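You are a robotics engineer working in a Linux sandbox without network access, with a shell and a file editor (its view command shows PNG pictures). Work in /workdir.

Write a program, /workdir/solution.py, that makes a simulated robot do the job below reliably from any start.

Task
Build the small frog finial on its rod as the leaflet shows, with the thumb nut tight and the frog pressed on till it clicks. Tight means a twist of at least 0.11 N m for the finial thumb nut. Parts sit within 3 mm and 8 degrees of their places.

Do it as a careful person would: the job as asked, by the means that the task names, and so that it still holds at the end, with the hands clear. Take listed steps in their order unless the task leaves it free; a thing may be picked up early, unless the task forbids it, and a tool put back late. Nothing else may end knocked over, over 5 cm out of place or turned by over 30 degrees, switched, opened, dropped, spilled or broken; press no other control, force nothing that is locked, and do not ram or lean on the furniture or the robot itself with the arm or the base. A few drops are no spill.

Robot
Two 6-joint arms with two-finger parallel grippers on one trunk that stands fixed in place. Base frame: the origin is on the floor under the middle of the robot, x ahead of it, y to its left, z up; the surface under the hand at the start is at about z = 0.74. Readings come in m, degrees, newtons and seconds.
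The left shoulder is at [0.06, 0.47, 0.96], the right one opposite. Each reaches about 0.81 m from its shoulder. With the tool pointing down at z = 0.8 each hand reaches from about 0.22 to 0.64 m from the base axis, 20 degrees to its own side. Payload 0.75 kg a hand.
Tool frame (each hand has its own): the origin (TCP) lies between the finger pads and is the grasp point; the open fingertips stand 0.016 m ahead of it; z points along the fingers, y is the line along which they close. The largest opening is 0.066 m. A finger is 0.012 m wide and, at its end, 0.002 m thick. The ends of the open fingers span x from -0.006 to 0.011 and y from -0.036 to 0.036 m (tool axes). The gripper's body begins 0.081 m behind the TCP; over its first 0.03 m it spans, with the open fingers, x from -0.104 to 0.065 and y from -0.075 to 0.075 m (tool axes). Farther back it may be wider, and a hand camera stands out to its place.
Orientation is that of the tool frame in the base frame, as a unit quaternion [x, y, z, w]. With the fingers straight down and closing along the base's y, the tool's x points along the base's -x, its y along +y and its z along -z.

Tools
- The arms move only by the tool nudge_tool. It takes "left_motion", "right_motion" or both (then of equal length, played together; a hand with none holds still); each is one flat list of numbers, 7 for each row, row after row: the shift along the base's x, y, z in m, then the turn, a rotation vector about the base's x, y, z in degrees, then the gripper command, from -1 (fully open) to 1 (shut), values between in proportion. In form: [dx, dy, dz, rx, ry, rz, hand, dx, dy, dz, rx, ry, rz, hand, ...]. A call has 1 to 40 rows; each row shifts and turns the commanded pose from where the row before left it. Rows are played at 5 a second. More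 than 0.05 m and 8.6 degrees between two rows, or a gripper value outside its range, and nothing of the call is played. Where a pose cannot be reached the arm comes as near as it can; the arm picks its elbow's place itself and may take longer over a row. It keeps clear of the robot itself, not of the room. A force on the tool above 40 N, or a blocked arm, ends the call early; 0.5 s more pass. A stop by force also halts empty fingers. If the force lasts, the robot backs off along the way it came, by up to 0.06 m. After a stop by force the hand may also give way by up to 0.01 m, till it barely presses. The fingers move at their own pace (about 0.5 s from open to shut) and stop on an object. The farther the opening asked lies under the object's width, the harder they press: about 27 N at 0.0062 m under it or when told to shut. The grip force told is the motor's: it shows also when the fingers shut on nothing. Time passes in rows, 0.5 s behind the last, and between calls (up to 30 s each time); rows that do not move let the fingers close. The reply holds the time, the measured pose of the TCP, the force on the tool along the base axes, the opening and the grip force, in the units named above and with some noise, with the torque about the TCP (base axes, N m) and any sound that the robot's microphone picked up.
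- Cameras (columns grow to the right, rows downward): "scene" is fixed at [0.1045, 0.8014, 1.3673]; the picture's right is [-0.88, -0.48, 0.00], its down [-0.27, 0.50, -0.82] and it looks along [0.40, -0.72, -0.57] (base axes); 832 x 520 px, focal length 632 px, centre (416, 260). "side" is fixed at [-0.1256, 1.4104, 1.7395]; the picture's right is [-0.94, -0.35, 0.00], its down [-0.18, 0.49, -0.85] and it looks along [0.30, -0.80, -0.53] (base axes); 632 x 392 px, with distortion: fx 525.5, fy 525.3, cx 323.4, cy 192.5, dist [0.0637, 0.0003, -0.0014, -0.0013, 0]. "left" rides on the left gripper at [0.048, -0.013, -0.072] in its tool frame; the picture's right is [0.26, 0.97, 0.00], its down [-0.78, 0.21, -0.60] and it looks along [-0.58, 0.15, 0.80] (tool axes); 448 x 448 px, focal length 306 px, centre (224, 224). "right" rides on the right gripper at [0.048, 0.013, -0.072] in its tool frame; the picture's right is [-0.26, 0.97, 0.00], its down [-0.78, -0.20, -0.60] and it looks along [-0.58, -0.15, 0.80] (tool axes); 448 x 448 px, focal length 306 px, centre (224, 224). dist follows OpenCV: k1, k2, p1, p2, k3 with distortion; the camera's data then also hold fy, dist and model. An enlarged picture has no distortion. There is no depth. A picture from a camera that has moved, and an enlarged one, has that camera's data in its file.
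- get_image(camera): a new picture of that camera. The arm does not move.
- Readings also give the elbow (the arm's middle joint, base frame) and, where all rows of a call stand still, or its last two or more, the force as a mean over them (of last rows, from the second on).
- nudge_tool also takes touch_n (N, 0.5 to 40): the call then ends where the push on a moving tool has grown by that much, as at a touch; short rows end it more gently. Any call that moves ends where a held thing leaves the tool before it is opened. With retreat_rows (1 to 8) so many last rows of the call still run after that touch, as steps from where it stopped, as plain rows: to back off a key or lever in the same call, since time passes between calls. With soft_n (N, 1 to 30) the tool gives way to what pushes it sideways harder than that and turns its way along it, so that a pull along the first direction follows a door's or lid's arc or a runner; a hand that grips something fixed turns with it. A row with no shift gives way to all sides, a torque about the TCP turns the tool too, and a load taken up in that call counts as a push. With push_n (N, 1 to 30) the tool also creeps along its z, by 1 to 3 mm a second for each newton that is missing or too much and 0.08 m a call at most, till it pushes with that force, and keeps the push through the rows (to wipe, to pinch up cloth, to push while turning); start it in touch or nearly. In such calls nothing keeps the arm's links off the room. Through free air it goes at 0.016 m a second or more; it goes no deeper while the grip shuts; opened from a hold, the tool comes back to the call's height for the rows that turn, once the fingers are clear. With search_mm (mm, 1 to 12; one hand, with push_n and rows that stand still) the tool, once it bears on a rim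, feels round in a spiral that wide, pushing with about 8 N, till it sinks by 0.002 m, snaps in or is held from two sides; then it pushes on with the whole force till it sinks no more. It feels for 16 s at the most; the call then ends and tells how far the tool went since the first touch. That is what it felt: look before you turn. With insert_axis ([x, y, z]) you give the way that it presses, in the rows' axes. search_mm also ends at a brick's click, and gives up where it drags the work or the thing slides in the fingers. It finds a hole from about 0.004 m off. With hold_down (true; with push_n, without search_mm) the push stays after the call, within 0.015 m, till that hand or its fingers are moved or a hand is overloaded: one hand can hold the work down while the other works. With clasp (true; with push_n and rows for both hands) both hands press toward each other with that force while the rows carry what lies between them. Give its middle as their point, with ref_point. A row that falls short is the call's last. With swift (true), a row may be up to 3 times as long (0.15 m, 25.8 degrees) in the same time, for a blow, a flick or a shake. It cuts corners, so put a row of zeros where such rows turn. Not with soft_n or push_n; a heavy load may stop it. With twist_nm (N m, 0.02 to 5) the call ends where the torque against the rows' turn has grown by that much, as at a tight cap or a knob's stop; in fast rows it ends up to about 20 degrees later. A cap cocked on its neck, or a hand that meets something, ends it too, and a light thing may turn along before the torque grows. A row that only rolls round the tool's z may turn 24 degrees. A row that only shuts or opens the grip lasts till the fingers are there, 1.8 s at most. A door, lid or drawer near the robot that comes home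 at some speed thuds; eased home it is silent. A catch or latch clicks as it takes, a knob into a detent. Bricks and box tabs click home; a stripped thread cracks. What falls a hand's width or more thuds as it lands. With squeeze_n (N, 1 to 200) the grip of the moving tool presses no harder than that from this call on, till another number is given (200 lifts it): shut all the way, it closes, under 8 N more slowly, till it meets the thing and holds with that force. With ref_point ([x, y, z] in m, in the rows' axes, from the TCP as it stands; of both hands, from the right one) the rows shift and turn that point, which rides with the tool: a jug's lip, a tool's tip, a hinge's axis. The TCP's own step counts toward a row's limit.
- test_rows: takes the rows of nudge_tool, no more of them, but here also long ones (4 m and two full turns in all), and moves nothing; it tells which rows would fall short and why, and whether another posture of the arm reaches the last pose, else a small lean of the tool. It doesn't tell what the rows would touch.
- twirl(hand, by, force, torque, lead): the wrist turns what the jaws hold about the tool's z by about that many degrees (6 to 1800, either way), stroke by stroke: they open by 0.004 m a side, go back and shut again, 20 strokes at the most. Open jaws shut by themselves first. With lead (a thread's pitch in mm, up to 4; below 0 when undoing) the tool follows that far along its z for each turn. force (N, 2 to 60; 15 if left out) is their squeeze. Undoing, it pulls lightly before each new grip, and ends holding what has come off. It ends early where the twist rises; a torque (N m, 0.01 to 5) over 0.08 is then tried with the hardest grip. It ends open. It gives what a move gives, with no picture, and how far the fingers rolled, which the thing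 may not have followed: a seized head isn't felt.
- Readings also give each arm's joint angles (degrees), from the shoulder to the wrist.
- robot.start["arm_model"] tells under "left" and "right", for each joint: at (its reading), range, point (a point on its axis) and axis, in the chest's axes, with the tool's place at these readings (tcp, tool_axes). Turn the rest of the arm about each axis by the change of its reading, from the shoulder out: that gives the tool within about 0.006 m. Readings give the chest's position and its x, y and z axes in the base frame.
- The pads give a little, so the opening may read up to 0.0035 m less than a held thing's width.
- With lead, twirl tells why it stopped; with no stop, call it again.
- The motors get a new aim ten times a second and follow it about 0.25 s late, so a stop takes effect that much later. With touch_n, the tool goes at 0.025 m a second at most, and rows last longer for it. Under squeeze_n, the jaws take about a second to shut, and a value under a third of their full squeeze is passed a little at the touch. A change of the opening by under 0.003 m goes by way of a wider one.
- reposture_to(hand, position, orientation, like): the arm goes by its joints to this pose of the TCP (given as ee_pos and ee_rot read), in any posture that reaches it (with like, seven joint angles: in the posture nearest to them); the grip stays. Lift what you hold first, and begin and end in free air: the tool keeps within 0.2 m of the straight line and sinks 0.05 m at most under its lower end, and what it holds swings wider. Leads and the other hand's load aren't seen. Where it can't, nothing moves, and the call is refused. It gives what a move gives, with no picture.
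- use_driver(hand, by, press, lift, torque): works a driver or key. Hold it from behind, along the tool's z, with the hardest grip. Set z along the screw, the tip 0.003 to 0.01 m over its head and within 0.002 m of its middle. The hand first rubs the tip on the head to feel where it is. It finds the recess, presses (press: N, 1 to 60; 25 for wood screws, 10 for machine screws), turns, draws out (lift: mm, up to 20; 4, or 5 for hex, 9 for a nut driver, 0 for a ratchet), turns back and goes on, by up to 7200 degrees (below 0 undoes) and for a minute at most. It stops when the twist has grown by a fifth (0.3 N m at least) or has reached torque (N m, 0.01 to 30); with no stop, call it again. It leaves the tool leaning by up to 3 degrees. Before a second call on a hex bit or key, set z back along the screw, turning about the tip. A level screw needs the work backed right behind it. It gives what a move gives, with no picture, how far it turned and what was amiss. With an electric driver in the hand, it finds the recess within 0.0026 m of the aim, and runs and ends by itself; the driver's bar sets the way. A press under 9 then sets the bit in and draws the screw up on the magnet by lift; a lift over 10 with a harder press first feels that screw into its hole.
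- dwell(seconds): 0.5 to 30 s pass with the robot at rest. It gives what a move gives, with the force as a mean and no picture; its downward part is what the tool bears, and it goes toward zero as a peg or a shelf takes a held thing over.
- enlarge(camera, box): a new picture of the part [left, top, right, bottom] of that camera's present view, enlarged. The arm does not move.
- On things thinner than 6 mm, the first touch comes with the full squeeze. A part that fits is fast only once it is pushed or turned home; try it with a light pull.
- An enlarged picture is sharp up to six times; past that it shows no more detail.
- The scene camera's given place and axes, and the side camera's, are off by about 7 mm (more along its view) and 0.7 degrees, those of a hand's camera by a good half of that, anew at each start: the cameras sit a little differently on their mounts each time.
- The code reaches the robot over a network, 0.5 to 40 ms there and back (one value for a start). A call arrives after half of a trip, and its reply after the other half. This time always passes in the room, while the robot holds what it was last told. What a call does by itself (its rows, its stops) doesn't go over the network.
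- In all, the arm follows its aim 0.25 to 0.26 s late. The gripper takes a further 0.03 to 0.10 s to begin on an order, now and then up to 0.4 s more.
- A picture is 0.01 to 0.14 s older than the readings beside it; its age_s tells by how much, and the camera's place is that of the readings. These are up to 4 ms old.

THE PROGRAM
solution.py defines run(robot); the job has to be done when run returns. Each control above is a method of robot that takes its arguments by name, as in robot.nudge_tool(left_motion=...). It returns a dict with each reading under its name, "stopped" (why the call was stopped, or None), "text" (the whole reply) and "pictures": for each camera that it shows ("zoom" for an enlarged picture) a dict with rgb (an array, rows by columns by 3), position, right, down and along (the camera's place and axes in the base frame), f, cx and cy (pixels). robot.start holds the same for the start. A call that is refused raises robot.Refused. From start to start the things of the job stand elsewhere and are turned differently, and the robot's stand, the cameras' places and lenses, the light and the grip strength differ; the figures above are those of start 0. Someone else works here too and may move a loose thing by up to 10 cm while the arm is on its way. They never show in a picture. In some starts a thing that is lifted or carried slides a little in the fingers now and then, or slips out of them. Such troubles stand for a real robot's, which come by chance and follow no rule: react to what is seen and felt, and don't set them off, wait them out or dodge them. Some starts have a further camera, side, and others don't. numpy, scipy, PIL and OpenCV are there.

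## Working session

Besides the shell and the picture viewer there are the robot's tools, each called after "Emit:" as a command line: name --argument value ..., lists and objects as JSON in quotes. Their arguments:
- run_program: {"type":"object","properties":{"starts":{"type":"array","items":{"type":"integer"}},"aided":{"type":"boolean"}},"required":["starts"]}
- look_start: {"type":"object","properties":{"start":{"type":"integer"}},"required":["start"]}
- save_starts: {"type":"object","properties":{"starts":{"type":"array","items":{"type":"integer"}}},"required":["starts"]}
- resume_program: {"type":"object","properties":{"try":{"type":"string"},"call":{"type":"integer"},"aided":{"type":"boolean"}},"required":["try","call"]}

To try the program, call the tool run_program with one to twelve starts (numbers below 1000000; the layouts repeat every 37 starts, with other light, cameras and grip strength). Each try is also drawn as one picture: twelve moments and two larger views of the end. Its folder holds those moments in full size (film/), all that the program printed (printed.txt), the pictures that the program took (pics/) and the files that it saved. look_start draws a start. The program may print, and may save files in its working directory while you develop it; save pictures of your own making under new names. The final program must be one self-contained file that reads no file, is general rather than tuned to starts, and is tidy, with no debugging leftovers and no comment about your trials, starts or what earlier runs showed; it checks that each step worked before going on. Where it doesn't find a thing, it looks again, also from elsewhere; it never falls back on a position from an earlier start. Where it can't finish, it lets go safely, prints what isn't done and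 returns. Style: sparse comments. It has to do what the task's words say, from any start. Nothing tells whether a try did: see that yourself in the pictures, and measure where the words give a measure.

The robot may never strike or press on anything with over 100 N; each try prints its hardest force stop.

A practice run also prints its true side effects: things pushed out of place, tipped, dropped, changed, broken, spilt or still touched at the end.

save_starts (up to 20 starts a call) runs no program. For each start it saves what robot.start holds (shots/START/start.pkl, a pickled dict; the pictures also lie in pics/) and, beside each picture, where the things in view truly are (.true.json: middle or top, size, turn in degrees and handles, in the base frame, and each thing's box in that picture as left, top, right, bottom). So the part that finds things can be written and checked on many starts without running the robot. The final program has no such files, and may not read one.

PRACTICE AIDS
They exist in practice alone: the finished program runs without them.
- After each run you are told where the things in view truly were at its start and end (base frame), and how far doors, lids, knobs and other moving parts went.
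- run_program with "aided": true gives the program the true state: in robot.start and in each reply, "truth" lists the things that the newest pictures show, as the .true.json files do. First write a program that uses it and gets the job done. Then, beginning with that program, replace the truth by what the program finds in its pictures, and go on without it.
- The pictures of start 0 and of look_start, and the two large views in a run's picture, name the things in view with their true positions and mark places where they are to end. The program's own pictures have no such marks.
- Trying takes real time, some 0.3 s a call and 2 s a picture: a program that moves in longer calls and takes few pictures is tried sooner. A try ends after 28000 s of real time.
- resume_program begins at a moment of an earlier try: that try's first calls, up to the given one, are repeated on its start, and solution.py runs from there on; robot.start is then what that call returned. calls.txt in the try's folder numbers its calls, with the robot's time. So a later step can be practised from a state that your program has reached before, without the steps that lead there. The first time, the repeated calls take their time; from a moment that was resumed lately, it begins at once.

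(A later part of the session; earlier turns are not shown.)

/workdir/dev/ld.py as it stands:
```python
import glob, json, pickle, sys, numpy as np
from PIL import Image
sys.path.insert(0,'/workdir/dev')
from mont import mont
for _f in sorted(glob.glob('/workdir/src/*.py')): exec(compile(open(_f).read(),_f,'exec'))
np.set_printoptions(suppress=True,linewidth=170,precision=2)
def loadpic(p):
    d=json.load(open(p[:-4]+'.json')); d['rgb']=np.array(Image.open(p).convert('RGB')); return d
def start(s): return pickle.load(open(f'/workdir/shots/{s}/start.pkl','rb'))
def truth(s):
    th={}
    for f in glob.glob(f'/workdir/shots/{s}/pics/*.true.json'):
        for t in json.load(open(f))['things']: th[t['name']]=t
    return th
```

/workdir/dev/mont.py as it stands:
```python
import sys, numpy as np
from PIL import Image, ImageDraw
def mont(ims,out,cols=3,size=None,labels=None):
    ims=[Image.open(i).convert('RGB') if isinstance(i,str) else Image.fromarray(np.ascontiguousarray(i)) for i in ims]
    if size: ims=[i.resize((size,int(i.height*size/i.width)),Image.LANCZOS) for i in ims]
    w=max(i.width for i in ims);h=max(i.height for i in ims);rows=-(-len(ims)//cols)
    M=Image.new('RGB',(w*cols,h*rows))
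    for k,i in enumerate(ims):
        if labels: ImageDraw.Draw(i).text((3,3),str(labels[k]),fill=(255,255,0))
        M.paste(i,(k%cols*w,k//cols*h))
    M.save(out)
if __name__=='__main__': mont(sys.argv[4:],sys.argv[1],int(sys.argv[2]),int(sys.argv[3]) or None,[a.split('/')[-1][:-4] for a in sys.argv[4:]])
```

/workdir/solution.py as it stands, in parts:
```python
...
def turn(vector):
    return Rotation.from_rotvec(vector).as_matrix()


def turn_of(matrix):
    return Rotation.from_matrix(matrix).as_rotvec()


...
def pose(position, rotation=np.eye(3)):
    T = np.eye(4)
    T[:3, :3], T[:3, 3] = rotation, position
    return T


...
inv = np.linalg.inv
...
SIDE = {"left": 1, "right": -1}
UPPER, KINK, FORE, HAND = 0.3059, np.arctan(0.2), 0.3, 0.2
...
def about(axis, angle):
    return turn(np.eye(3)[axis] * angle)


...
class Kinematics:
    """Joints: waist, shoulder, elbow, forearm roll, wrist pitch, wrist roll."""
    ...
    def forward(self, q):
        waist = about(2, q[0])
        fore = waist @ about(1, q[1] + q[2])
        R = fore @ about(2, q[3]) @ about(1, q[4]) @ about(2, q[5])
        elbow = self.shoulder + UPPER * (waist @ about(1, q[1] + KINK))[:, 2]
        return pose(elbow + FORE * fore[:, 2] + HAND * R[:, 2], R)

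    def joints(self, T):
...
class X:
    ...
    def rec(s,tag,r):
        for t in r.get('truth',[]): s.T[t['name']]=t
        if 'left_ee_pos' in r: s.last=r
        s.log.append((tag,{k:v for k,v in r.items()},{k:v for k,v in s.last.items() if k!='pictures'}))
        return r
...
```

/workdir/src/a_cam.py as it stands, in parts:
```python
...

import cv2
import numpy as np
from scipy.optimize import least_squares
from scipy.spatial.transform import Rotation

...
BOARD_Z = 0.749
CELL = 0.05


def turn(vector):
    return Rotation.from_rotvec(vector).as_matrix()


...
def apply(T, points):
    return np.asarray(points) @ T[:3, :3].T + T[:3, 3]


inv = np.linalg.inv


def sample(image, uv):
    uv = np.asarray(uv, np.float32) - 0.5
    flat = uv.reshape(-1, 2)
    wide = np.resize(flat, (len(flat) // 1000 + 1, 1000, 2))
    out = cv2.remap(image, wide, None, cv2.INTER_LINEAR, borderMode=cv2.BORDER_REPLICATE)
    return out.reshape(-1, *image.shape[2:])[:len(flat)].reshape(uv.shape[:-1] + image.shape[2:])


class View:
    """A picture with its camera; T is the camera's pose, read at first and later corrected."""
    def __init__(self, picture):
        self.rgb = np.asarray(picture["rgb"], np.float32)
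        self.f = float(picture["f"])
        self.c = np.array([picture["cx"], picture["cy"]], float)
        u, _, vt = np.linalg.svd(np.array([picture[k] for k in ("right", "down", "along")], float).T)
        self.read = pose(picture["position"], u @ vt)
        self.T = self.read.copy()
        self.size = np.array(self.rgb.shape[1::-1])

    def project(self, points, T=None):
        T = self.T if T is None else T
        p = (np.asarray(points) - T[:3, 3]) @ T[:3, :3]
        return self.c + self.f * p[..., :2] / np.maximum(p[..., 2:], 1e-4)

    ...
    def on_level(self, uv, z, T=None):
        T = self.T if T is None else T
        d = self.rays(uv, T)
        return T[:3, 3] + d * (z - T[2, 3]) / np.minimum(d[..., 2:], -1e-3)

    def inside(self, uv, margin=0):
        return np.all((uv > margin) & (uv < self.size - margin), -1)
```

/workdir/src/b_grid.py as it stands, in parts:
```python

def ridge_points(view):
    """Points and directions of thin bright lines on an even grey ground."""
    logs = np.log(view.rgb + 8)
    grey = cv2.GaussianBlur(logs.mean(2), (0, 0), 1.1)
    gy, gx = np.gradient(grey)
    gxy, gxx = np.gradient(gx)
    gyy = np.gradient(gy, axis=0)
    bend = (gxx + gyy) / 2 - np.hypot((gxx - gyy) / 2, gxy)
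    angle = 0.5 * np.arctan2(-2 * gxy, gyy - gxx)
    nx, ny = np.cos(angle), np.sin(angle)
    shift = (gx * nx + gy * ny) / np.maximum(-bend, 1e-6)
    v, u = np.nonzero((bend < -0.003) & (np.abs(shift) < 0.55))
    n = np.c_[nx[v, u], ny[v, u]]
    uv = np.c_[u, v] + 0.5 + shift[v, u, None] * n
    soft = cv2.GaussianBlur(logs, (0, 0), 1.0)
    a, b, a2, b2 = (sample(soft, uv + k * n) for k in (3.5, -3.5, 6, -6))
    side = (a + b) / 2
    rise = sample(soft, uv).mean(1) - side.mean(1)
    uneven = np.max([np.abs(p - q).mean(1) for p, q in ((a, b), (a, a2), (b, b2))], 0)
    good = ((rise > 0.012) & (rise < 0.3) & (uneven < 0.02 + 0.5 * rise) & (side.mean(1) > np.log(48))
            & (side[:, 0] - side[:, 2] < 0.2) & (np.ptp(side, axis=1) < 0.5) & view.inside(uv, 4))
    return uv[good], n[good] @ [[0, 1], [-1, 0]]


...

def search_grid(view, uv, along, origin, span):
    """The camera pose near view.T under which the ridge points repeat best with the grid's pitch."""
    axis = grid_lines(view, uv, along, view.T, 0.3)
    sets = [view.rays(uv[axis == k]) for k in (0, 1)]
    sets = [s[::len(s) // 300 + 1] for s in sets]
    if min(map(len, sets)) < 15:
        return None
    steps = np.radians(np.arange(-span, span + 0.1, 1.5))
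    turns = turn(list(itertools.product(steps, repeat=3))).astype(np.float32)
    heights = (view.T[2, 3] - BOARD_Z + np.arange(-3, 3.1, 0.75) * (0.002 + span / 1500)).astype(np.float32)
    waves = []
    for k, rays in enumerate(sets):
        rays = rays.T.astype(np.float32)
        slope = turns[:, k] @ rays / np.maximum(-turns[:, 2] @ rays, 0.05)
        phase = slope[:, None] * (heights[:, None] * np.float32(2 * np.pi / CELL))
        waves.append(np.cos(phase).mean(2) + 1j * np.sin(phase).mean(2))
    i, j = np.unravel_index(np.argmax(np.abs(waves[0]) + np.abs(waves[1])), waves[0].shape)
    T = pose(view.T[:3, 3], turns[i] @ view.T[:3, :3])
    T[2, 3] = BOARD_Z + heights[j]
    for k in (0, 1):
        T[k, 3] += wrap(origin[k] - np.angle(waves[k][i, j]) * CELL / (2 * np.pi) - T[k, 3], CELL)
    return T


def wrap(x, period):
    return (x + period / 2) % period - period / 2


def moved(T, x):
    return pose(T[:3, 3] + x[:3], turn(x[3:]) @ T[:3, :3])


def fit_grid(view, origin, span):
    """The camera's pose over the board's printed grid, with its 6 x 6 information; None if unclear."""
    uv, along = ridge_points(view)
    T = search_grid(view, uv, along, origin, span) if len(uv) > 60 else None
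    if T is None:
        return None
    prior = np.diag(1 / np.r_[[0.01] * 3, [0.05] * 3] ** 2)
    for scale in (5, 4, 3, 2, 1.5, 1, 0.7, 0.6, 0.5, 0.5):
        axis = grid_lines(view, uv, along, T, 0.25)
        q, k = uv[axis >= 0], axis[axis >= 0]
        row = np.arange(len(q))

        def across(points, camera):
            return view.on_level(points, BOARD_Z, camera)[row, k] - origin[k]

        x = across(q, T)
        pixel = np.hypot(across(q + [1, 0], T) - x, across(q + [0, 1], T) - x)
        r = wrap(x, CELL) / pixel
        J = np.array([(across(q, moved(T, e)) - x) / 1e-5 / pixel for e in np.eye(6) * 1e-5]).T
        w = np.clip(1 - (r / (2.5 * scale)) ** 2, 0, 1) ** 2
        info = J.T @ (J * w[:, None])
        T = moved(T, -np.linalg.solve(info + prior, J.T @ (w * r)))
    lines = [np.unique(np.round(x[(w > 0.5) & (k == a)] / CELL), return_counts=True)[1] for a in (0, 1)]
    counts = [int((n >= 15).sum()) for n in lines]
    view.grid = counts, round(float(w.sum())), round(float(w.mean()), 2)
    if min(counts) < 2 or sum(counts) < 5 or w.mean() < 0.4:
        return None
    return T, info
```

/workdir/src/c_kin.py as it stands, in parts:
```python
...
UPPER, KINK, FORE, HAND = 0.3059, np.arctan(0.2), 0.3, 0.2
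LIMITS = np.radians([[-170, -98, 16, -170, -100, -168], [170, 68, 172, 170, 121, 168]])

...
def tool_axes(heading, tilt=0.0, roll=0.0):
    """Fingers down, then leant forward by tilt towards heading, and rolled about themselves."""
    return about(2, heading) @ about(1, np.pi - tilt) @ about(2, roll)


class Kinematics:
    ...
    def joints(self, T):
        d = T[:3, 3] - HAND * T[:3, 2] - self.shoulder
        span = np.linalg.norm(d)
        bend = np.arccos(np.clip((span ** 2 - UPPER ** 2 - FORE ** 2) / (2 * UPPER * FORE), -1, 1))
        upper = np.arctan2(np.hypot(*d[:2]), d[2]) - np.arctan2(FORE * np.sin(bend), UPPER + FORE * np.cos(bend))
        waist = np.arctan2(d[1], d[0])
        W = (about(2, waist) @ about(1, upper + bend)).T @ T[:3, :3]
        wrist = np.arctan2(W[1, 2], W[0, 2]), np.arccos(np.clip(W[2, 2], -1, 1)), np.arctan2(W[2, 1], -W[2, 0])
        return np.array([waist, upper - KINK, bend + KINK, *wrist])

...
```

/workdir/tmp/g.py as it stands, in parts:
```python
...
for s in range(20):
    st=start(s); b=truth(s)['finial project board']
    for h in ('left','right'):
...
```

```bash
cd /workdir
cat > tmp/cal2.py <<'E'
exec(open('dev/ld.py').read())
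D=pickle.load(open('tmp/cal.pkl','rb'))
for h in D:
    K=Kinematics([.06,.47*SIDE[h],.96])
    ds=[d for d in D[h] if d['g'] is not None][:31]
    X=np.mean([inv(d['T'])@d['read'] for d in ds],0); u,_,vt=np.linalg.svd(X[:3,:3]); X[:3,:3]=u@vt
    print(h,len(ds),X[:3].round(5).tolist())
    for d in ds: d['q']=K.joints(d['read']@inv(X))
    def grav(q):
        T=K.forward(q); w=about(2,q[0]); fore=w@about(1,q[1]+q[2]); el=K.shoulder+UPPER*(w@about(1,q[1]+KINK))[:,2]; wr=el+FORE*fore[:,2]
        com=wr+.1*T[:3,2]-.012*T[:3,0]
        ms=[(.9,com),(.8,(el+wr)/2),(.8,(el+K.shoulder)/2)]
        tq=lambda p,ax,m: sum(np.cross(c-p,[0,0,-9.8*k])@ax for k,c in m)
        return np.array([0,tq(K.shoulder,w[:,1],ms),tq(el,w[:,1],ms[:2]),tq(wr,fore[:,2],ms[:1]),tq(wr,(fore@about(2,q[3]))[:,1],ms[:1]),tq(wr,T[:3,2],ms[:1])])
    for d in ds: d['gr']=grav(d['q'])
    for name,use in (('base+cam',[0,1]),('+off',[0,1,2]),('+grav',[0,1,2,3]),('+gain',[0,1,2,4]),('all',[0,1,2,3,4])):
        def res(x,raw=False):
            P=np.zeros((5,6)); P[use]=x.reshape(-1,6); out=[]
            for d in ds:
                T=pose(P[0,:3],turn(P[0,3:]))@K.forward(d['q']+P[2]+P[3]*d['gr']+P[4]*(d['q']-ds[0]['q']))@pose(P[1,:3],turn(P[1,3:]))@X
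                G,I=d['g']; e=np.r_[T[:3,3]-G[:3,3],turn_of(T[:3,:3]@G[:3,:3].T)]
                out.append(e if raw else e/np.r_[[.0003]*3,[.001]*3])
            return np.array(out) if raw else np.r_[np.ravel(out),x/.03]
        r=least_squares(res,np.zeros(6*len(use)))
        e=res(r.x,True); print(name,'rms mm',e[:,:3].std(0)*1e3,'deg',np.degrees(e[:,3:].std(0)))
        if name in('+grav','all'): print((r.x.reshape(-1,6)*1e3).round(1))
E
python3 tmp/cal2.py
```

```text
left 31 [[0.25635, -0.77531, -0.57722, 0.04824], [0.96658, 0.20544, 0.15332, -0.01289], [-0.00028, -0.59724, 0.80206, -0.07304]]
base+cam rms mm [0.91 0.92 1.45] deg [0.22 0.28 0.31]
+off rms mm [0.25 0.26 0.2 ] deg [0.05 0.05 0.05]
+grav rms mm [0.25 0.26 0.19] deg [0.05 0.05 0.04]
[[  1.3  -6.   -0.6  -2.5  -2.9   9.6]
 [  2.9  -0.9  -1.3  -0.1  -1.6  19.7]
 [ 10.6   5.   -8.6 -30.4   2.3  19.7]
 [  0.   -0.    0.5   3.8   1.1 -13.2]]
+gain rms mm [0.26 0.25 0.19] deg [0.04 0.05 0.04]
all rms mm [0.26 0.25 0.17] deg [0.04 0.05 0.04]
[[  1.4  -6.1  -0.7  -2.5  -3.    9.6]
 [  2.9  -0.8  -1.3  -0.1  -1.4  19.7]
 [ 10.6   7.5 -12.  -30.4   5.4  19.7]
 [  0.   -0.4   1.5   1.1  -4.4  -7. ]
 [  0.1   1.9  -1.   -2.6  -3.7  -0.2]]
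right 31 [[-0.25549, -0.77555, -0.57728, 0.04855], [0.96681, -0.20499, -0.15249, 0.01251], [-8e-05, -0.59708, 0.80219, -0.07261]]
base+cam rms mm [ 2.63 10.3   1.93] deg [0.55 0.32 0.35]
+off rms mm [ 1.99 10.04  1.64] deg [0.5  0.32 0.12]
+grav rms mm [1.81 9.61 1.8 ] deg [0.46 0.42 0.21]
[[ -8.6   4.6   8.9   9.2   9.9  14.5]
 [  5.1   1.9   0.   -0.8   7.7 -19.7]
 [ 18.3 -22.5 -29.6 -35.7 -25.  -19.7]
 [  0.    1.5  11.8 -90.2   1.5 325.6]]
+gain rms mm [1.9  9.71 1.7 ] deg [0.55 0.33 0.19]
all rms mm [1.97 8.87 2.19] deg [0.4  0.46 0.27]
[[ -11.    -2.2   17.6    7.8    8.7   15.7]
 [   6.6    2.     6.3   -0.5   12.2  -13.3]
 [  21.1   61.8 -154.4  -35.7  -25.1  -13.3]
 [  -0.    -9.2   37.6 -207.3   11.2  173.5]
 [ -15.6   89.3   42.2  -77.9   24.4    7.4]]
```

```bash
cd /workdir; sed -i 's/r=least_squares(res,np.zeros(6\*len(use)))/r=least_squares(res,np.zeros(6*len(use)),loss="cauchy",f_scale=3)/; s/e=res(r.x,True); print/e=res(r.x,True); bad=np.abs(e).max(1)>.008; print([(i,ds[i]["grid"],e[i]*1e3) for i in np.nonzero(bad)[0]]) if name=="all" else 0; e=e[~bad]; print/' tmp/cal2.py; python3 tmp/cal2.py | tail -19
```

```text
 [ 10.5   7.  -11.5 -30.2   5.4  19.6]
 [ -0.   -0.4   1.4   1.9  -4.6  -5.8]
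 [  0.2   1.7  -1.1  -2.   -3.9  -0.2]]
right 31 [[-0.25549, -0.77555, -0.57728, 0.04855], [0.96681, -0.20499, -0.15249, 0.01251], [-8e-05, -0.59708, 0.80219, -0.07261]]
base+cam rms mm [0.78 0.69 0.91] deg [0.23 0.14 0.23]
+off rms mm [0.43 0.38 0.29] deg [0.06 0.09 0.03]
+grav rms mm [0.44 0.38 0.27] deg [0.06 0.08 0.03]
[[ -3.   -2.9  -0.3   1.    1.7   8.3]
 [  1.6   4.1  -4.4  -5.8  -3.3 -27.3]
 [  9.9   1.9  -8.1 -24.4  -9.7 -27.3]
 [ -0.   -0.1   1.3   8.9  -2.9 -22.5]]
+gain rms mm [0.44 0.38 0.29] deg [0.06 0.08 0.03]
[(np.int64(6), ([5, 3], 410, 0.44), array([ 0.12, 40.93, -5.12, 29.09, -4.57, -0.48])), (np.int64(11), ([5, 2], 672, 0.52), array([ -0.48, -41.91,  -2.84, -39.79,  -2.98,  -0.18])), (np.int64(12), ([4, 9], 953, 0.65), array([ -8.16,  -2.55,  -3.63,   8.21, -25.22,   0.22]))]
all rms mm [0.45 0.38 0.27] deg [0.06 0.08 0.03]
[[ -2.9  -2.8  -0.4   1.    1.7   8.3]
 [  1.6   4.1  -4.4  -5.8  -3.3 -27.7]
 [  9.9   2.3 -10.5 -24.3  -8.7 -27.7]
 [  0.   -0.2   1.9   8.9  -5.4  -9.2]
 [ -0.1   0.7  -0.1  -1.4  -1.5  -0.6]]
```

```bash
cd /workdir; python3 - <<'E'
s=open('src/a_cam.py').read()
s=s.replace('''CELL = 0.05
''','''BOARD_HALF = np.array([0.175, 0.35])
CELL = 0.05
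GRID_PHASE = np.array([0.0, 0.025])
''')
s=s.replace('''def turn(vector):
    return Rotation.from_rotvec(vector).as_matrix()
''','''def turn(vector):
    return cv2.Rodrigues(np.asarray(vector, float))[0]
''')
s=s.replace('''inv = np.linalg.inv
''','''def moved(T, x):
    return pose(T[:3, 3] + x[:3], turn(x[3:]) @ T[:3, :3])


def difference(A, B):
    return np.r_[A[:3, 3] - B[:3, 3], turn_of(A[:3, :3] @ B[:3, :3].T)]


def wrap(x, period):
    return (x + period / 2) % period - period / 2
''').replace("import cv2\nimport numpy as np\n","import cv2\nimport numpy as np\nfrom numpy.linalg import inv, norm\n").replace("np.linalg.norm","norm")
s=s.replace('''        self.f = float''','''        self.logs = np.log(self.rgb + 8)
        self.f = float''')
open('src/a_cam.py','w').write(s)
s=open('src/b_grid.py').read()
a=s.index('def wrap'); b=s.index('def fit_grid'); s=s[:a]+s[b:]
s=s.replace('def ridge_points(view):','''def tint(logs):
    return logs - logs.mean(-1, keepdims=True)


def board_colour(view):
    """Log colour of the board's grey in this picture, or None where too little of it shows."""
    uv = np.mgrid[2:view.size[0]:4, 2:view.size[1]:4].reshape(2, -1).T
    p = view.on_level(uv, BOARD_Z)
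    logs = sample(view.logs, uv[np.all(np.abs(p[:, :2]) < BOARD_HALF - 0.02, 1)])
    logs = logs[(logs.mean(1) > np.log(55)) & (np.ptp(logs, axis=1) < 0.55)]
    if len(logs) < 150:
        return None
    t = tint(logs[::len(logs) // 500 + 1])
    crowd = (norm(t[:, None] - t, axis=2) < 0.04).sum(1) * np.where(t[:, 0] - t[:, 2] > 0.2, 0.1, 1)
    return np.median(logs[norm(tint(logs) - t[crowd.argmax()], axis=1) < 0.06], 0)


def ridge_points(view, margin):''')
s=s.replace('''    logs = np.log(view.rgb + 8)
    grey = cv2.GaussianBlur(logs.mean(2)''','''    grey = cv2.GaussianBlur(view.logs.mean(2)''').replace("cv2.GaussianBlur(logs,","cv2.GaussianBlur(view.logs,")
s=s.replace('''(side.mean(1) > np.log(48))
            & (side[:, 0] - side[:, 2] < 0.2) & (np.ptp(side, axis=1) < 0.5) & view.inside(uv, 4))''','''(side.mean(1) > np.log(45))
            & (norm(tint(side - view.grey), axis=1) < 0.13) & view.inside(uv, 4)
            & np.all(np.abs(view.on_level(uv, BOARD_Z)[:, :2]) < BOARD_HALF + margin, 1))''')
s=s.replace("origin, span","span").replace("origin[k]","GRID_PHASE[k]").replace("np.linalg.norm","norm")
s=s.replace("ridge_points(view)\n","ridge_points(view, 0.15 if span > 3 else 0.0)\n")
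s=s.replace("turn(list(itertools.product(steps, repeat=3)))","np.array([turn(w) for w in itertools.product(steps, repeat=3)])")
s=s.replace("w.mean() < 0.4","w.mean() < 0.55")
open('src/b_grid.py','w').write(s)
s=open('src/c_kin.py').read()
open('src/c_kin.py','w').write(s.replace("np.linalg.norm","norm"))
E
cat > src/d_arm.py <<'E'


class Trouble(Exception):
    pass


class Arm:
    """One arm. Poses are true ones in the board's frame; a filter fed by the grid maps readings to them."""

    def __init__(self, rig, name):
        self.rig, self.name, self.side = rig, name, SIDE[name]
        start = rig.robot.start
        self.kin = Kinematics(np.add(start["chest position"], start["arm_model"][name]["point"][1]))
        self.command = self.reading()
        self.grip = -1.0
        self.mount = inv(self.reading()) @ View(start["pictures"][name]).read
        self.eye = self.mount.copy()
        self.origin = np.array([0.46, 0.0, 0.0])
        self.errors = np.zeros(18)
        spread = [0.03, 0.03, 0.005, 0.004, 0.004, 0.03] + [0.012] * 3 + [0.04] * 3 + [0.004] * 3 + [0.008] * 3
        self.doubt = np.diag(np.square(spread))
        self.fixes, self.fixed_at, self.grey = 0, self.q(), None
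        self.lag = np.radians([[-0.25, -1.5, -0.8, -0.3, -0.6, -0.2], [0.25, 0.5, 0.5, 0.3, 0.4, 0.2]])

    def value(self, key):
        return self.rig.state[f"{self.name}_{key}"]

    def reading(self):
        return pose(self.value("ee_pos"), Rotation.from_quat(self.value("ee_rot")).as_matrix())

    def q(self):
        return self.kin.joints(self.reading())

    def camera_at(self, q, errors=None):
        x = self.errors if errors is None else errors
        return (pose(x[:3], turn(x[3:6])) @ pose(-self.origin) @ self.kin.forward(q + x[6:12])
                @ pose(x[12:15], turn(x[15:])) @ self.mount)

    def tool(self):
        return self.camera_at(self.q()) @ inv(self.eye)

    def joints_for(self, T):
        x = self.errors
        flange = (pose(self.origin) @ inv(pose(x[:3], turn(x[3:6]))) @ T @ self.eye @ inv(self.mount)
                  @ inv(pose(x[12:15], turn(x[15:]))))
        return self.kin.joints(flange) - x[6:12]

    def shoulder(self):
        return apply(pose(self.errors[:3], turn(self.errors[3:6])), self.kin.shoulder - self.origin)

    def heading(self, point):
        d = np.asarray(point)[:2] - self.shoulder()[:2]
        return np.arctan2(d[1], d[0])

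    def reaches(self, T):
        q = self.joints_for(T)
        return bool(np.all((q > LIMITS[0]) & (q < LIMITS[1])))

    def view(self, picture):
        view = View(picture)
        view.q = self.kin.joints(view.read @ inv(self.mount))
        view.T, view.arm, view.gap = self.camera_at(view.q), self, self.value("finger_gap")
        view.grey, view.fixed = self.grey, False
        return view

    def look(self):
        view = self.view(self.rig.robot.get_image(camera=self.name)["pictures"][self.name])
        self.locate(view)
        return view

    def zoom(self, points, margin=0.15):
        uv = View.project(self.last_view, points, self.camera_at(self.q()))
        size = self.last_view.size
        half = np.clip(np.ptp(uv, axis=0).max() * (0.5 + margin), size[0] / 12, size[0] / 2)
        middle = np.clip((uv.min(0) + uv.max(0)) / 2, half, size - half)
        box = [int(v) for v in np.r_[middle - half, middle + half]]
        return self.view(self.rig.robot.enlarge(camera=self.name, box=box)["pictures"]["zoom"])

    def locate(self, view):
        """Correct the arm's model by the grid in this view."""
        self.last_view = view
        grey = board_colour(view)
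        if grey is None:
            return
        view.grey = grey
        found = fit_grid(view, 7.5 if self.fixes < 1 else 4.5 if self.fixes < 4 else 1.5)
        if found is None:
            return
        T, info = found
        travel = min(norm(view.q - self.fixed_at), 1.0) + 0.05
        doubt = self.doubt + np.diag(np.r_[np.zeros(12), [0.0004] * 3, [0.001] * 3] ** 2) * travel
        noise = 0.5 * inv(info + np.eye(6)) + np.diag(np.r_[[5e-5] * 3, [2e-4] * 3] ** 2)
        x = self.errors
        for _ in range(3):
            at = self.camera_at(view.q, x)
            H = np.array([difference(self.camera_at(view.q, x + e), at) / 1e-5 for e in np.eye(18) * 1e-5]).T
            miss = difference(T, at) + H @ (x - self.errors)
            weight = inv(H @ doubt @ H.T + noise)
            x = self.errors + doubt @ H.T @ weight @ miss
        view.miss = miss, miss @ weight @ miss
        if miss @ weight @ miss > 150:
            return
        self.errors, self.doubt = x, doubt - doubt @ H.T @ weight @ H @ doubt
        self.fixes, self.fixed_at, self.grey = self.fixes + 1, view.q, grey
        view.T, view.fixed = self.camera_at(view.q), True

    def play(self, poses, rest=0, **options):
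        """Send commanded poses (base frame) as rows; returns the last reply."""
        poses = [self.command] + list(poses)
        poses += [poses[-1]] * rest
        for first in range(0, len(poses) - 1, 40):
            part = poses[first:first + 41]
            steps = [difference(b, a) for a, b in zip(part, part[1:])]
            rows = [float(v) for d in steps for v in (*d[:3], *np.degrees(d[3:]), self.grip)]
            reply = self.rig.call("nudge_tool", **{f"{self.name}_motion": rows}, **options)
            self.command = part[-1]
            if reply["stopped"] or norm(difference(self.reading(), self.command)[:3]) > 0.04:
                self.command = self.reading()
                break
        return reply

    def glide(self, T, speed=0.15, rest=1, **options):
        """Straight to T, with each joint's command led by the lag that its friction gives."""
        start, q0, q1 = self.tool(), self.q(), self.joints_for(T)
        n = int(max(norm(T[:3, 3] - start[:3, 3]) / (speed / 5), np.abs(q1 - q0).max() / 0.09) * 1.4) + 1
        path = [q0]
        for s in np.linspace(0, 1, n + 1)[1:]:
            s -= 0.4 * np.sin(2 * np.pi * s) / (2 * np.pi)
            on = self.camera_at(q0 + s * (q1 - q0)) @ inv(self.eye)
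            path.append(self.joints_for(pose(start[:3, 3] + s * (T[:3, 3] - start[:3, 3]), on[:3, :3])))
        return self.follow(path, rest, **options)

    def follow(self, path, rest=1, **options):
        lead, way = self.kin.joints(self.command) - path[0], np.zeros(6, int)
        anchor, poses = path[0], [self.command]
        for q in path[1:]:
            moving = np.abs(q - anchor) > STILL
            way = np.where(moving, np.sign(q - anchor), way).astype(int)
            anchor = np.where(moving, q, anchor)
            lead = np.where(way == 0, lead, self.lag[(way + 1) // 2, range(6)])
            goal = self.kin.forward(np.where(way == 0, path[0], q) + lead)
            step = difference(goal, poses[-1])
            parts = int(max(norm(step[:3]) / 0.048, norm(step[3:]) / 0.145)) + 1
            poses += [moved(poses[-1], step * (k + 1) / parts) for k in range(parts)]
        reply = self.play(poses[1:], rest, **options)
        if not reply["stopped"]:
            lag = self.kin.joints(self.command) - self.q()
            for j in np.nonzero(way)[0]:
                self.lag[(way[j] + 1) // 2, j] = np.clip(lag[j], -0.06, 0.06)
        return reply

    def set_gap(self, gap, **options):
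        self.grip = float(np.clip(1 - 2 * gap / 0.066, -1, 1))
        return self.play([], 2, **options)


STILL = np.radians([0.02, 0.06, 0.04, 0.15, 0.08, 0.5])


class Rig:
    def __init__(self, robot):
        self.robot, self.state = robot, robot.start
        self.arms = {name: Arm(self, name) for name in SIDE}

    def call(self, control, **arguments):
        self.state = getattr(self.robot, control)(**arguments)
        return self.state
E
sed -i 's/\[\[-170, -98, 16, -170, -100, -168\]/[[-170, -98, 28, -170, 14, -168]/' src/c_kin.py
cat > dev/b.sh <<'E'
#!/bin/bash
# build solution.py from src + optional test script
cd /workdir; cat src/*.py "$@" > solution.py; python3 -m py_compile solution.py
E
chmod +x dev/b.sh
cat > tmp/t1.py <<'E'

import pickle
np.set_printoptions(suppress=True,linewidth=170,precision=2)
def run(robot):
    rig=Rig(robot); out=[]
    truth={t['name']:t for t in robot.start['truth']}
    B=np.array(truth['finial project board']['centre'])*[1,1,0]
    for a in rig.arms.values():
        a.origin=B.copy(); a.locate(a.view(robot.start['pictures'][a.name]))
    def park(a):
        a.glide(pose([*a.tool()[:2,3],max(1.02,a.tool()[2,3])],a.tool()[:3,:3]))
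        p=a.shoulder()+[.27,-.05*a.side,.1]; a.glide(pose(p,tool_axes(a.heading(p))))
    for a in rig.arms.values(): park(a)
    for a in rig.arms.values():
        for p,hd,tilt,roll in (((-.13,.25,1.05),0,0,0),((-.13,.05,1.05),0,0,0),((-.1,.15,1.0),-.8,.3,0),((-.05,.1,1.0),-.7,0,-.8),((0,.25,1.0),-.5,-.2,1.2)):
            a.glide(pose(np.multiply(p,[1,a.side,1]),tool_axes(hd*a.side,tilt,roll*a.side))); v=a.look()
            print(a.name,v.fixed,v.grid,v.miss[0]*1e3,round(v.miss[1]))
        for k,p in enumerate(([-.08,.1,.98],[-.02,.2,.98])):
            p=np.multiply(p,[1,a.side,1]); T=pose(p,tool_axes(a.heading(p)))
            Hd=about(2,a.heading(p))
            def rep(tag,T):
                e=difference(a.tool(),T); print(tag,(e[:3]@Hd*1e3).round(1),np.degrees(e[3:]@Hd).round(1),'dq',np.degrees(a.q()-a.joints_for(T)).round(2),'lag',np.degrees(a.kin.joints(a.command)-a.q()).round(2))
            for i in range(6): a.glide(T); rep('s%d'%i,T)
            rig.call('dwell',seconds=3); rep('dwell',T)
            for dz in (.01,.005,.005,.005,.02,.03,.03):
                T=moved(T,np.r_[0,0,-dz,0,0,0]); a.glide(T,speed=.025); rep('d%d'%(dz*1e3),T)
            a.glide(moved(T,np.r_[0,0,.12,0,0,0]))
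        park(a)
E
dev/b.sh tmp/t1.py
```

```text
(no output)
```

Emit:
run_program --starts '[8]' --aided true

```text
start 8: the program ran to its end; ended at 163 s after 88 calls; force stops 0; side effects: none; picture: runs/006_start8/film.png
truly, at the start (base frame, m): weighted finial foot middle [0.54, -0.017, 0.841], turned -106.0 degrees; plinth disc middle [0.344, -0.016, 0.755], turned -41.0 degrees; waisted spool middle [0.445, 0.097, 0.764], turned 154.0 degrees; bead ring middle [0.52, 0.299, 0.754], turned -79.0 degrees; flared cup middle [0.318, -0.133, 0.757], turned -1.0 degrees; finial ball middle [0.539, 0.205, 0.774], turned 15.0 degrees; neck collar middle [0.607, -0.207, 0.756], turned 26.0 degrees; lily pad middle [0.373, 0.311, 0.753], turned 103.0 degrees; finial thumb nut middle [0.3, 0.207, 0.754], turned -41.0 degrees; little frog middle [0.459, -0.206, 0.768], turned 37.0 degrees; finial project board middle [0.459, -0.011, 0.744], turned -91.0 degrees
truly, at the end (base frame, m): weighted finial foot middle [0.54, -0.017, 0.841], turned -106.0 degrees; plinth disc middle [0.344, -0.016, 0.755], turned -41.0 degrees; waisted spool middle [0.445, 0.097, 0.764], turned 154.0 degrees; bead ring middle [0.52, 0.299, 0.754], turned -79.0 degrees; flared cup middle [0.318, -0.133, 0.757], turned -1.0 degrees; finial ball middle [0.539, 0.205, 0.774], turned 15.0 degrees; neck collar middle [0.607, -0.207, 0.756], turned 26.0 degrees; lily pad middle [0.373, 0.311, 0.753], turned 103.0 degrees; finial thumb nut middle [0.3, 0.207, 0.754], turned -41.0 degrees; little frog middle [0.459, -0.206, 0.768], turned 37.0 degrees
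0.2 -0.2] dq [ 0.12 -0.07  0.09 -0.1   0.19  0.32] lag [ 0.29  0.8  -0.2  -0.69 -0.27  0.21]
d5 [-0.5  0.9  0.1] [-0.1 -0.  -0.1] dq [ 0.15 -0.14  0.2  -0.11 -0.11  0.27] lag [ 0.1   0.94 -0.4  -0.69 -0.16  0.26]
d5 [ 0.2 -0.9 -0.2] [-0.2  0.  -0.1] dq [-0.02  0.05 -0.04 -0.21 -0.    0.14] lag [ 0.12  0.89 -0.36 -0.58 -0.16  0.4 ]
d5 [-0.6 -1.1 -1. ] [-0.2  0.1 -0.2] dq [-0.06 -0.02  0.22 -0.17 -0.1   0.12] lag [ 0.35  0.91 -0.57 -0.53 -0.06  0.41]
d20 [ 0.4 -0.2  0.8] [-0.1 -0.  -0.2] dq [ 0.03  0.   -0.17 -0.13  0.12  0.27] lag [ 0.33  0.9  -0.4  -0.4  -0.18  0.25]
d30 [-0.9 -0.4 -1.1] [ 0.2  0.4 -0.2] dq [-0.13  0.16 -0.06  0.21  0.3   0.03] lag [ 0.25  0.74 -0.35 -0.74 -0.48  0.48]
d30 [ 0.2 -0.9  1.1] [ 0.1 -0.1 -0.1] dq [-0.14 -0.09 -0.08  0.07  0.12 -0.09] lag [ 0.46  0.83 -0.26 -0.9  -0.6   0.6 ]
s0 [ 2.5 -0.1  0.6] [-0.2 -0.5  0.1] dq [ 0.09  0.12 -0.3  -0.22 -0.36  0.  ] lag [ 0.17 -1.35  0.04 -0.63 -0.24  0.53]
s1 [-0.4 -0.4  0.3] [ 0.1 -0.2 -0.2] dq [-0.12 -0.22  0.27  0.15 -0.24  0.07] lag [ 0.28 -1.13 -0.23 -0.55  0.43  0.46]
s2 [-0.8 -1.   0.9] [ 0.2  0.2 -0.2] dq [-0.19 -0.06 -0.09  0.16  0.32 -0.01] lag [ 0.55  0.89 -1.07 -1.06  0.11  0.55]
s3 [ 0.1 -0.8 -1.3] [-0.1 -0.1  0. ] dq [-0.07 -0.02  0.27 -0.07 -0.37 -0.06] lag [ 0.62  0.84 -0.51 -0.99  0.13  0.59]
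s4 [ 0.5 -0.3 -0.1] [-0.1  0.1  0.1] dq [-0.    0.21 -0.31 -0.1   0.25 -0.11] lag [ 0.62  0.61 -0.76 -0.96 -0.14  0.65]
s5 [ 0.6 -0.1  0. ] [-0.2  0.2  0.3] dq [ 0.07  0.24 -0.38 -0.21  0.32 -0.16] lag [ 0.55 -1.37 -0.13 -0.85 -0.19  0.7 ]
dwell [-0.   0.4  0.2] [-0.2  0.2  0.3] dq [ 0.14  0.12 -0.22 -0.21  0.29 -0.1 ] lag [ 0.48 -1.25 -0.29 -0.85 -0.16  0.63]
d10 [-0.6 -0.  -1. ] [-0.1 -0.1 -0. ] dq [ 0.03 -0.16  0.44 -0.07 -0.38  0.08] lag [ 0.26  1.05 -0.57 -0.48  0.19  0.45]
d5 [-0.4  0.1 -0.7] [ 0.3  0.4 -0. ] dq [-0.13  0.18 -0.13  0.34  0.31 -0.14] lag [ 0.38  0.87 -0.43 -0.89 -0.12  0.67]
d5 [0.7 0.  0.2] [ 0.1 -0.   0.2] dq [-0.02  0.09 -0.2   0.07  0.06 -0.22] lag [ 0.65  0.75 -0.24 -1.06 -0.18  0.75]
d5 [-0.2  0.5 -0.1] [ 0.1 -0.   0.3] dq [ 0.04 -0.06  0.13  0.06 -0.11 -0.24] lag [ 0.61  0.93 -0.36 -1.06 -0.07  0.77]
d20 [-0.5 -0.4  0.8] [-0.1 -0.   0.3] dq [-0.02 -0.14  0.07 -0.07  0.07 -0.31] lag [ 0.4   1.07 -0.43 -0.92 -0.14  0.83]
d30 [-0.4 -0.6 -0.2] [-0.1 -0.   0.2] dq [-0.04 -0.06  0.14 -0.11 -0.08 -0.19] lag [ 0.43  1.13 -0.57 -0.87 -0.06  0.7 ]
d30 [-0.4  0.4 -0.9] [-0.3  0.   0.3] dq [ 0.16  0.03  0.13 -0.28 -0.12 -0.07] lag [ 0.45  1.1  -0.7  -0.69  0.06  0.57]
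```

```bash
cd /workdir; head -40 runs/006_start8/printed.txt | cut -c1-140
```

```text
left True ([7, 7], 1212, 0.81) [-0.13  0.56  0.53 -2.92 -1.49 -0.08] 1
left True ([7, 9], 1578, 0.84) [-0.31 -0.3   0.1  -0.12  0.5   1.78] 2
left True ([7, 11], 1548, 0.74) [-1.27 -4.12  1.33  4.77  1.93 -1.67] 6
left True ([6, 9], 1906, 0.78) [-0.54 -0.11  0.32 -0.25 -1.17  0.21] 1
left True ([7, 13], 2178, 0.81) [ 0.58 -2.89 -0.71 -0.28 -0.46  0.97] 4
s0 [ 0.   0.3 -4.2] [-0.8  0.4  0.1] dq [ 0.37  0.41  0.13 -0.83 -0.11  0.32] lag [-0.63 -1.27  0.41  1.01 -0.86 -0.81]
s1 [  0.6  -0.  -10.1] [-0.2  0.2  0.1] dq [ 0.08  0.48  1.16 -0.23 -1.46  0.06] lag [-0.7  -1.73  0.44  1.24 -0.7  -0.55]
s2 [-1.5  0.1 -5.2] [ 0.1  0.3 -0.2] dq [-0.02  0.    0.98  0.09 -0.67  0.13] lag [-0.68 -1.73 -0.54  1.14 -0.04 -0.62]
s3 [-0.7  1.8  1.4] [-0.   0.3 -0.1] dq [ 0.22  0.04 -0.33 -0.01  0.58  0.3 ] lag [-0.46 -1.77 -0.21  1.25 -0.62 -0.78]
s4 [ 0.2  0.4 -0.3] [ 0.  -0.1 -0.2] dq [ 0.04 -0.01  0.07  0.03 -0.14  0.26] lag [-0.72 -1.72  0.34  1.21 -0.71 -0.75]
s5 [ 0.  -0.   0.8] [ 0.  -0.1 -0.2] dq [-0.01 -0.08 -0.02  0.03  0.02  0.2 ] lag [-0.72 -1.65 -0.19  1.21 -0.63 -0.68]
dwell [ 0.3 -0.3  1.9] [ 0.1 -0.2 -0.1] dq [-0.07 -0.13 -0.15  0.08  0.08  0.02] lag [-0.66 -1.6  -0.06  1.16 -0.7  -0.51]
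d10 [-0.3 -0.2  1.2] [ 0.2 -0.4 -0.2] dq [-0.09 -0.39  0.42  0.16 -0.44  0.08] lag [-0.37 -0.88 -0.08  1.08 -0.27 -0.57]
d5 [ 0.1 -0.2  6. ] [-0.2 -0.5  0. ] dq [ 0.04 -0.55 -0.25 -0.16  0.25  0.04] lag [-0.41 -0.33  0.17  1.05 -0.52 -0.53]
d5 [-0.5 -1.6  4.1] [ 0.1 -0.6 -0.2] dq [-0.22 -0.65  0.28  0.09 -0.2  -0.06] lag [-0.5   0.32 -0.11  1.05 -0.32 -0.43]
d5 [ 0.4 -0.7  2.8] [ 0.  -0.2 -0.2] dq [-0.1  -0.15 -0.3   0.05  0.25  0.1 ] lag [-0.31  0.47  0.2   1.09 -0.57 -0.59]
d20 [-0.4  0.6  1.3] [-0.  -0.2 -0.4] dq [ 0.08 -0.26  0.2  -0.01 -0.11  0.53] lag [-0.4   0.73 -0.    1.15 -0.46 -1.01]
d30 [-0.8  1.   0. ] [ 0.1 -0.   0.1] dq [ 0.08 -0.16  0.26  0.09 -0.11 -0.08] lag [-0.58  0.89 -0.26  1.06 -0.35 -0.73]
d30 [-1.   0.4 -1.3] [0.1 0.2 0.1] dq [-0.02  0.03  0.22  0.16 -0.06 -0.18] lag [-0.56  0.86 -0.48  1.   -0.3  -0.63]
s0 [ 2.2 -1.5  9.3] [ 0.2 -0.9  0. ] dq [-0.27 -0.43 -1.09  0.2   0.58 -0.3 ] lag [-0.16 -1.67  0.61  0.93 -0.87 -0.53]
s1 [-1.2  1.1 -3.7] [0.1 0.4 0.4] dq [ 0.06  0.11  0.54  0.14 -0.28 -0.37] lag [-0.22  0.76  0.07  0.9  -0.59 -0.45]
s2 [-1.5  0.5 -3.1] [-0.   0.4  0.5] dq [ 0.05  0.08  0.48 -0.   -0.12 -0.48] lag [-0.61 -1.75 -0.27  1.05 -0.69 -0.35]
s3 [-0.3  0.4  0.4] [ 0.  -0.   0.3] dq [ 0.03 -0.08  0.06  0.02 -0.01 -0.28] lag [-0.64 -1.66 -0.34  1.02 -0.68 -0.55]
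s4 [ 0.5 -0.2 -1.7] [-0.   0.1  0.3] dq [-0.02  0.2  -0.   -0.01 -0.12 -0.31] lag [-0.62  0.55 -0.33  1.06 -0.56 -0.51]
s5 [ 0.6  0.6 -0.1] [ 0.1 -0.1  0.3] dq [ 0.04  0.02 -0.    0.06 -0.15 -0.26] lag [-0.26 -1.69 -0.33  0.99 -0.53 -0.56]
dwell [0.6 1.1 2. ] [ 0.1 -0.4  0.3] dq [ 0.07 -0.18 -0.09  0.13 -0.08 -0.25] lag [-0.29 -1.48 -0.25  0.92 -0.6  -0.58]
d10 [ 0.3 -0.3  1.5] [ 0.  -0.   0.2] dq [-0.04 -0.   -0.28  0.01  0.25 -0.26] lag [-0.58  0.55  0.34  1.04 -0.84 -0.57]
d5 [0.1 0.4 0.8] [-0.  -0.   0.1] dq [ 0.05 -0.02 -0.12 -0.    0.12 -0.09] lag [-0.32  0.57  0.46  1.05 -0.96 -0.73]
d5 [ 0.4 -0.1 -0.6] [-0.  -0.   0.2] dq [-0.01  0.08  0.   -0.02 -0.11 -0.2 ] lag [-0.57  0.5   0.46  1.06 -0.85 -0.63]
d5 [-0.6  0.1 -0.2] [-0.  -0.   0.1] dq [ 0.02 -0.12  0.23 -0.03 -0.14 -0.1 ] lag [-0.59  0.61  0.23  1.08 -0.71 -0.72]
d20 [-0.8 -0.1  0.4] [ 0.1 -0.1  0.1] dq [-0.04 -0.24  0.3   0.07 -0.16 -0.13] lag [-0.53  0.85 -0.07  0.98 -0.55 -0.69]
d30 [-0.6 -0.3 -1.8] [-0.   0.3  0. ] dq [-0.03  0.19  0.06 -0.02  0.01 -0.05] lag [-0.51  0.67 -0.13  1.08 -0.57 -0.77]
d30 [ 0.2 -0.3  1.9] [-0.  -0.1 -0. ] dq [-0.03 -0.16 -0.13 -0.03  0.22 -0.01] lag [-0.49  0.83 -0.01  1.1  -0.79 -0.81]
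right True ([7, 7], 1683, 0.91) [-2.89 -0.11 -0.62 -0.72 -0.57  1.22] 2
right True ([7, 11], 1900, 0.87) [-0.95  0.33 -0.64 -1.73 -0.71  0.1 ] 1
right True ([7, 9], 1898, 0.86) [-2.77 -1.85 -0.32  2.48 -0.93 -1.39] 2
right True ([7, 9], 2334, 0.87) [-0.07  0.37  0.32 -0.35 -0.54  0.28] 1
right True ([7, 13], 2551, 0.89) [ 0.11 -0.46 -0.25  0.44 -2.58 -0.53] 3
s0 [ 3.8 -0.3  1.1] [ 0.9 -0.8  0.1] dq [-0.41  0.19 -0.51  0.93 -0.5  -0.55] lag [ 0.42  0.76 -1.05 -0.8  -0.26  0.54]
s1 [ 0.8 -0.1 -2.6] [-0.1 -0.7  0. ] dq [ 0.   -0.32  1.01 -0.05 -1.41 -0.02] lag [ 0.41 -1.57  0.13 -0.83 -0.42  0.56]
```

```bash
cd /workdir; cat > dev/common.py <<'E'

import pickle
np.set_printoptions(suppress=True,linewidth=170,precision=2)
KEEP=[]
def keep(tag,v,**k):
    KEEP.append(dict(tag=tag,rgb=v.rgb.astype(np.uint8),f=v.f,c=v.c,T=v.T,gap=v.gap,arm=v.arm.name,fixed=v.fixed,grey=v.grey,eye=v.arm.eye,mount=v.arm.mount,tools={n:a.tool() for n,a in v.arm.rig.arms.items()},**k)); return v
def dump(): pickle.dump(KEEP,open('keep.pkl','wb'))
def park0(a):
    a.glide(pose([*a.tool()[:2,3],max(1.02,a.tool()[2,3])],a.tool()[:3,:3]))
    p=a.shoulder()+[.27,-.05*a.side,.1]; a.glide(pose(p,tool_axes(a.heading(p))))
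def boot(robot):
    rig=Rig(robot)
    truth={t['name']:t for t in robot.start['truth']}
    B=np.array(truth['finial project board']['centre'])*[1,1,0]
    for a in rig.arms.values():
        a.origin=B.copy(); v=a.view(robot.start['pictures'][a.name]); a.locate(v); keep('start',v)
    for a in rig.arms.values(): park0(a)
    for a in rig.arms.values():
        for p,hd,tilt,roll in (((-.13,.25,1.05),0,0,0),((-.13,.05,1.05),0,0,0),((-.1,.15,1.0),-.8,.3,0),((-.05,.1,1.0),-.7,0,-.8),((0,.25,1.0),-.5,-.2,1.2)):
            a.glide(pose(np.multiply(p,[1,a.side,1]),tool_axes(hd*a.side,tilt,roll*a.side))); keep('survey',a.look())
        park0(a)
    yaw=np.mean([a.errors[5] for a in rig.arms.values()])
    rig.toW=lambda c: about(2,yaw)@(np.array(c)-B)
    rig.truth=truth
    return rig
def aim(a,target,dist,heading,tilt,roll=0):
    R=tool_axes(heading,tilt,roll); return pose(np.asarray(target)-R@(a.eye[:3,3]+a.eye[:3,2]*dist),R)
E
cat >> dev/ld.py <<'E'
class Dummy: pass
def unkeep(path):
    out=[]
    for d in pickle.load(open(path,'rb')):
        v=View(dict(rgb=d['rgb'],f=d['f'],cx=d['c'][0],cy=d['c'][1],position=d['T'][:3,3],right=d['T'][:3,0],down=d['T'][:3,1],along=d['T'][:3,2]))
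        for k in d:
            if k not in('rgb','f','c','T','arm'): setattr(v,k,d[k])
        v.arm=Dummy(); v.arm.name=d['arm']; v.arm.eye=d['eye']; v.arm.mount=d['mount']; v.arm.side=SIDE[d['arm']]; out.append(v)
    return out
def u8(v): return np.ascontiguousarray(v.rgb.astype(np.uint8))
E
cat > tmp/t2.py <<'E'
def run(robot):
    rig=boot(robot); L,R=rig.arms['left'],rig.arms['right']
    for a in (L,R):
        p=np.array([-.13,.12*a.side,.90]); a.glide(pose(p,tool_axes(0,-.1)))
        print(a.errors*1e3)
        for gap in (.066,.044,.022):
            a.set_gap(gap); v=keep('gap',a.look(),err=a.errors)
            keep('gapz',a.zoom(apply(a.tool(),[[0,.04,.01],[0,-.04,.01]]),0),err=a.errors)
        a.set_gap(.066); park0(a)
    p=np.array([-.1,-.12,.98]); R.glide(pose(p,tool_axes(0)))
    T=aim(L,p+[0,0,.06],.3,-1.45,.9); print(L.reaches(T)); L.glide(T)
    for roll in (0,1.57,.8):
        R.glide(pose(p,tool_axes(0,0,roll))); keep('grip',L.look()); keep('gripz',L.zoom(apply(R.tool(),[[0,0,.02],[0,0,-.16]])))
    dump()
E
dev/b.sh dev/common.py tmp/t2.py
```

```text
(no output)
```

Emit:
run_program --starts '[15]' --aided true

```text
start 15: the program ran to its end; ended at 114 s after 65 calls; force stops 0; side effects: none; picture: runs/007_start15/film.png
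truly, at the start (base frame, m): weighted finial foot middle [0.557, 0.065, 0.841], turned -140.0 degrees; plinth disc middle [0.523, -0.242, 0.755], turned 91.0 degrees; waisted spool middle [0.401, -0.026, 0.764], turned 24.0 degrees; bead ring middle [0.315, 0.274, 0.754], turned 111.0 degrees; flared cup middle [0.332, 0.054, 0.757], turned 19.0 degrees; finial ball middle [0.525, 0.253, 0.774], turned 6.0 degrees; neck collar middle [0.297, -0.126, 0.756], turned 10.0 degrees; lily pad middle [0.412, 0.091, 0.753], turned -14.0 degrees; finial thumb nut middle [0.38, 0.331, 0.754], turned -2.0 degrees; little frog middle [0.6, -0.192, 0.768], turned 50.0 degrees; finial project board middle [0.466, 0.023, 0.744], turned -91.0 degrees
truly, at the end (base frame, m): weighted finial foot middle [0.557, 0.065, 0.841], turned -140.0 degrees; plinth disc middle [0.523, -0.242, 0.755], turned 91.0 degrees; waisted spool middle [0.401, -0.026, 0.764], turned 24.0 degrees; bead ring middle [0.315, 0.274, 0.754], turned 111.0 degrees; flared cup middle [0.332, 0.054, 0.757], turned 19.0 degrees; finial ball middle [0.525, 0.253, 0.774], turned 6.0 degrees; neck collar middle [0.297, -0.126, 0.756], turned 10.0 degrees; lily pad middle [0.412, 0.091, 0.753], turned -14.0 degrees; finial thumb nut middle [0.38, 0.331, 0.754], turned -2.0 degrees; little frog middle [0.6, -0.192, 0.768], turned 50.0 degrees; finial project board middle [0.466, 0.023, 0.744], turned -91.0 degrees; finial leaflet middle [0.771, 0.021, 0.873], turned -93.0 degrees
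[  3.52   1.03   2.71  -2.04  -3.49  14.35   5.81   7.07  -2.53 -31.08  -3.54  38.23   2.66  -0.75  -1.57   0.76  -1.01   0.33]
[ -6.39   5.13  -1.69   1.77   1.35  14.75   3.44   2.26  -5.82 -26.31  -8.23 -51.69   1.92   3.99  -5.03  -7.51  -2.42  -2.69]
True
```

```bash
cd /workdir; cat > tmp/v.py <<'E'
exec(open('dev/ld.py').read())
V=unkeep('runs/007_start15/keep.pkl')
ims=[]
for v in V:
    if v.tag=='gripz':
        im=(255*(v.rgb/255)**.6).astype(np.uint8); im=cv2.resize(im,None,fx=1.5,fy=1.5); T=v.tools['right']
        for z in np.arange(-.16,.021,.02):
            for x in np.arange(-.1,.081,.02):
                p=apply(T,[x,0,z] if len(ims)!=1 else [0,x,z]); u=v.project(p)*1.5; cv2.circle(im,tuple(u.astype(int)),2,(255,0,0) if abs(x)<1e-6 or abs(z)<1e-6 else (255,255,0),-1)
        ims.append(im[::-1,::-1])
mont(ims[:2],'tmp/a.png',2)
mont([(255*(v.rgb/255)**.6).astype(np.uint8) for v in V if v.tag=='gapz'],'tmp/b.png',3)
E
python3 tmp/v.py
```

```text
(no output)
```

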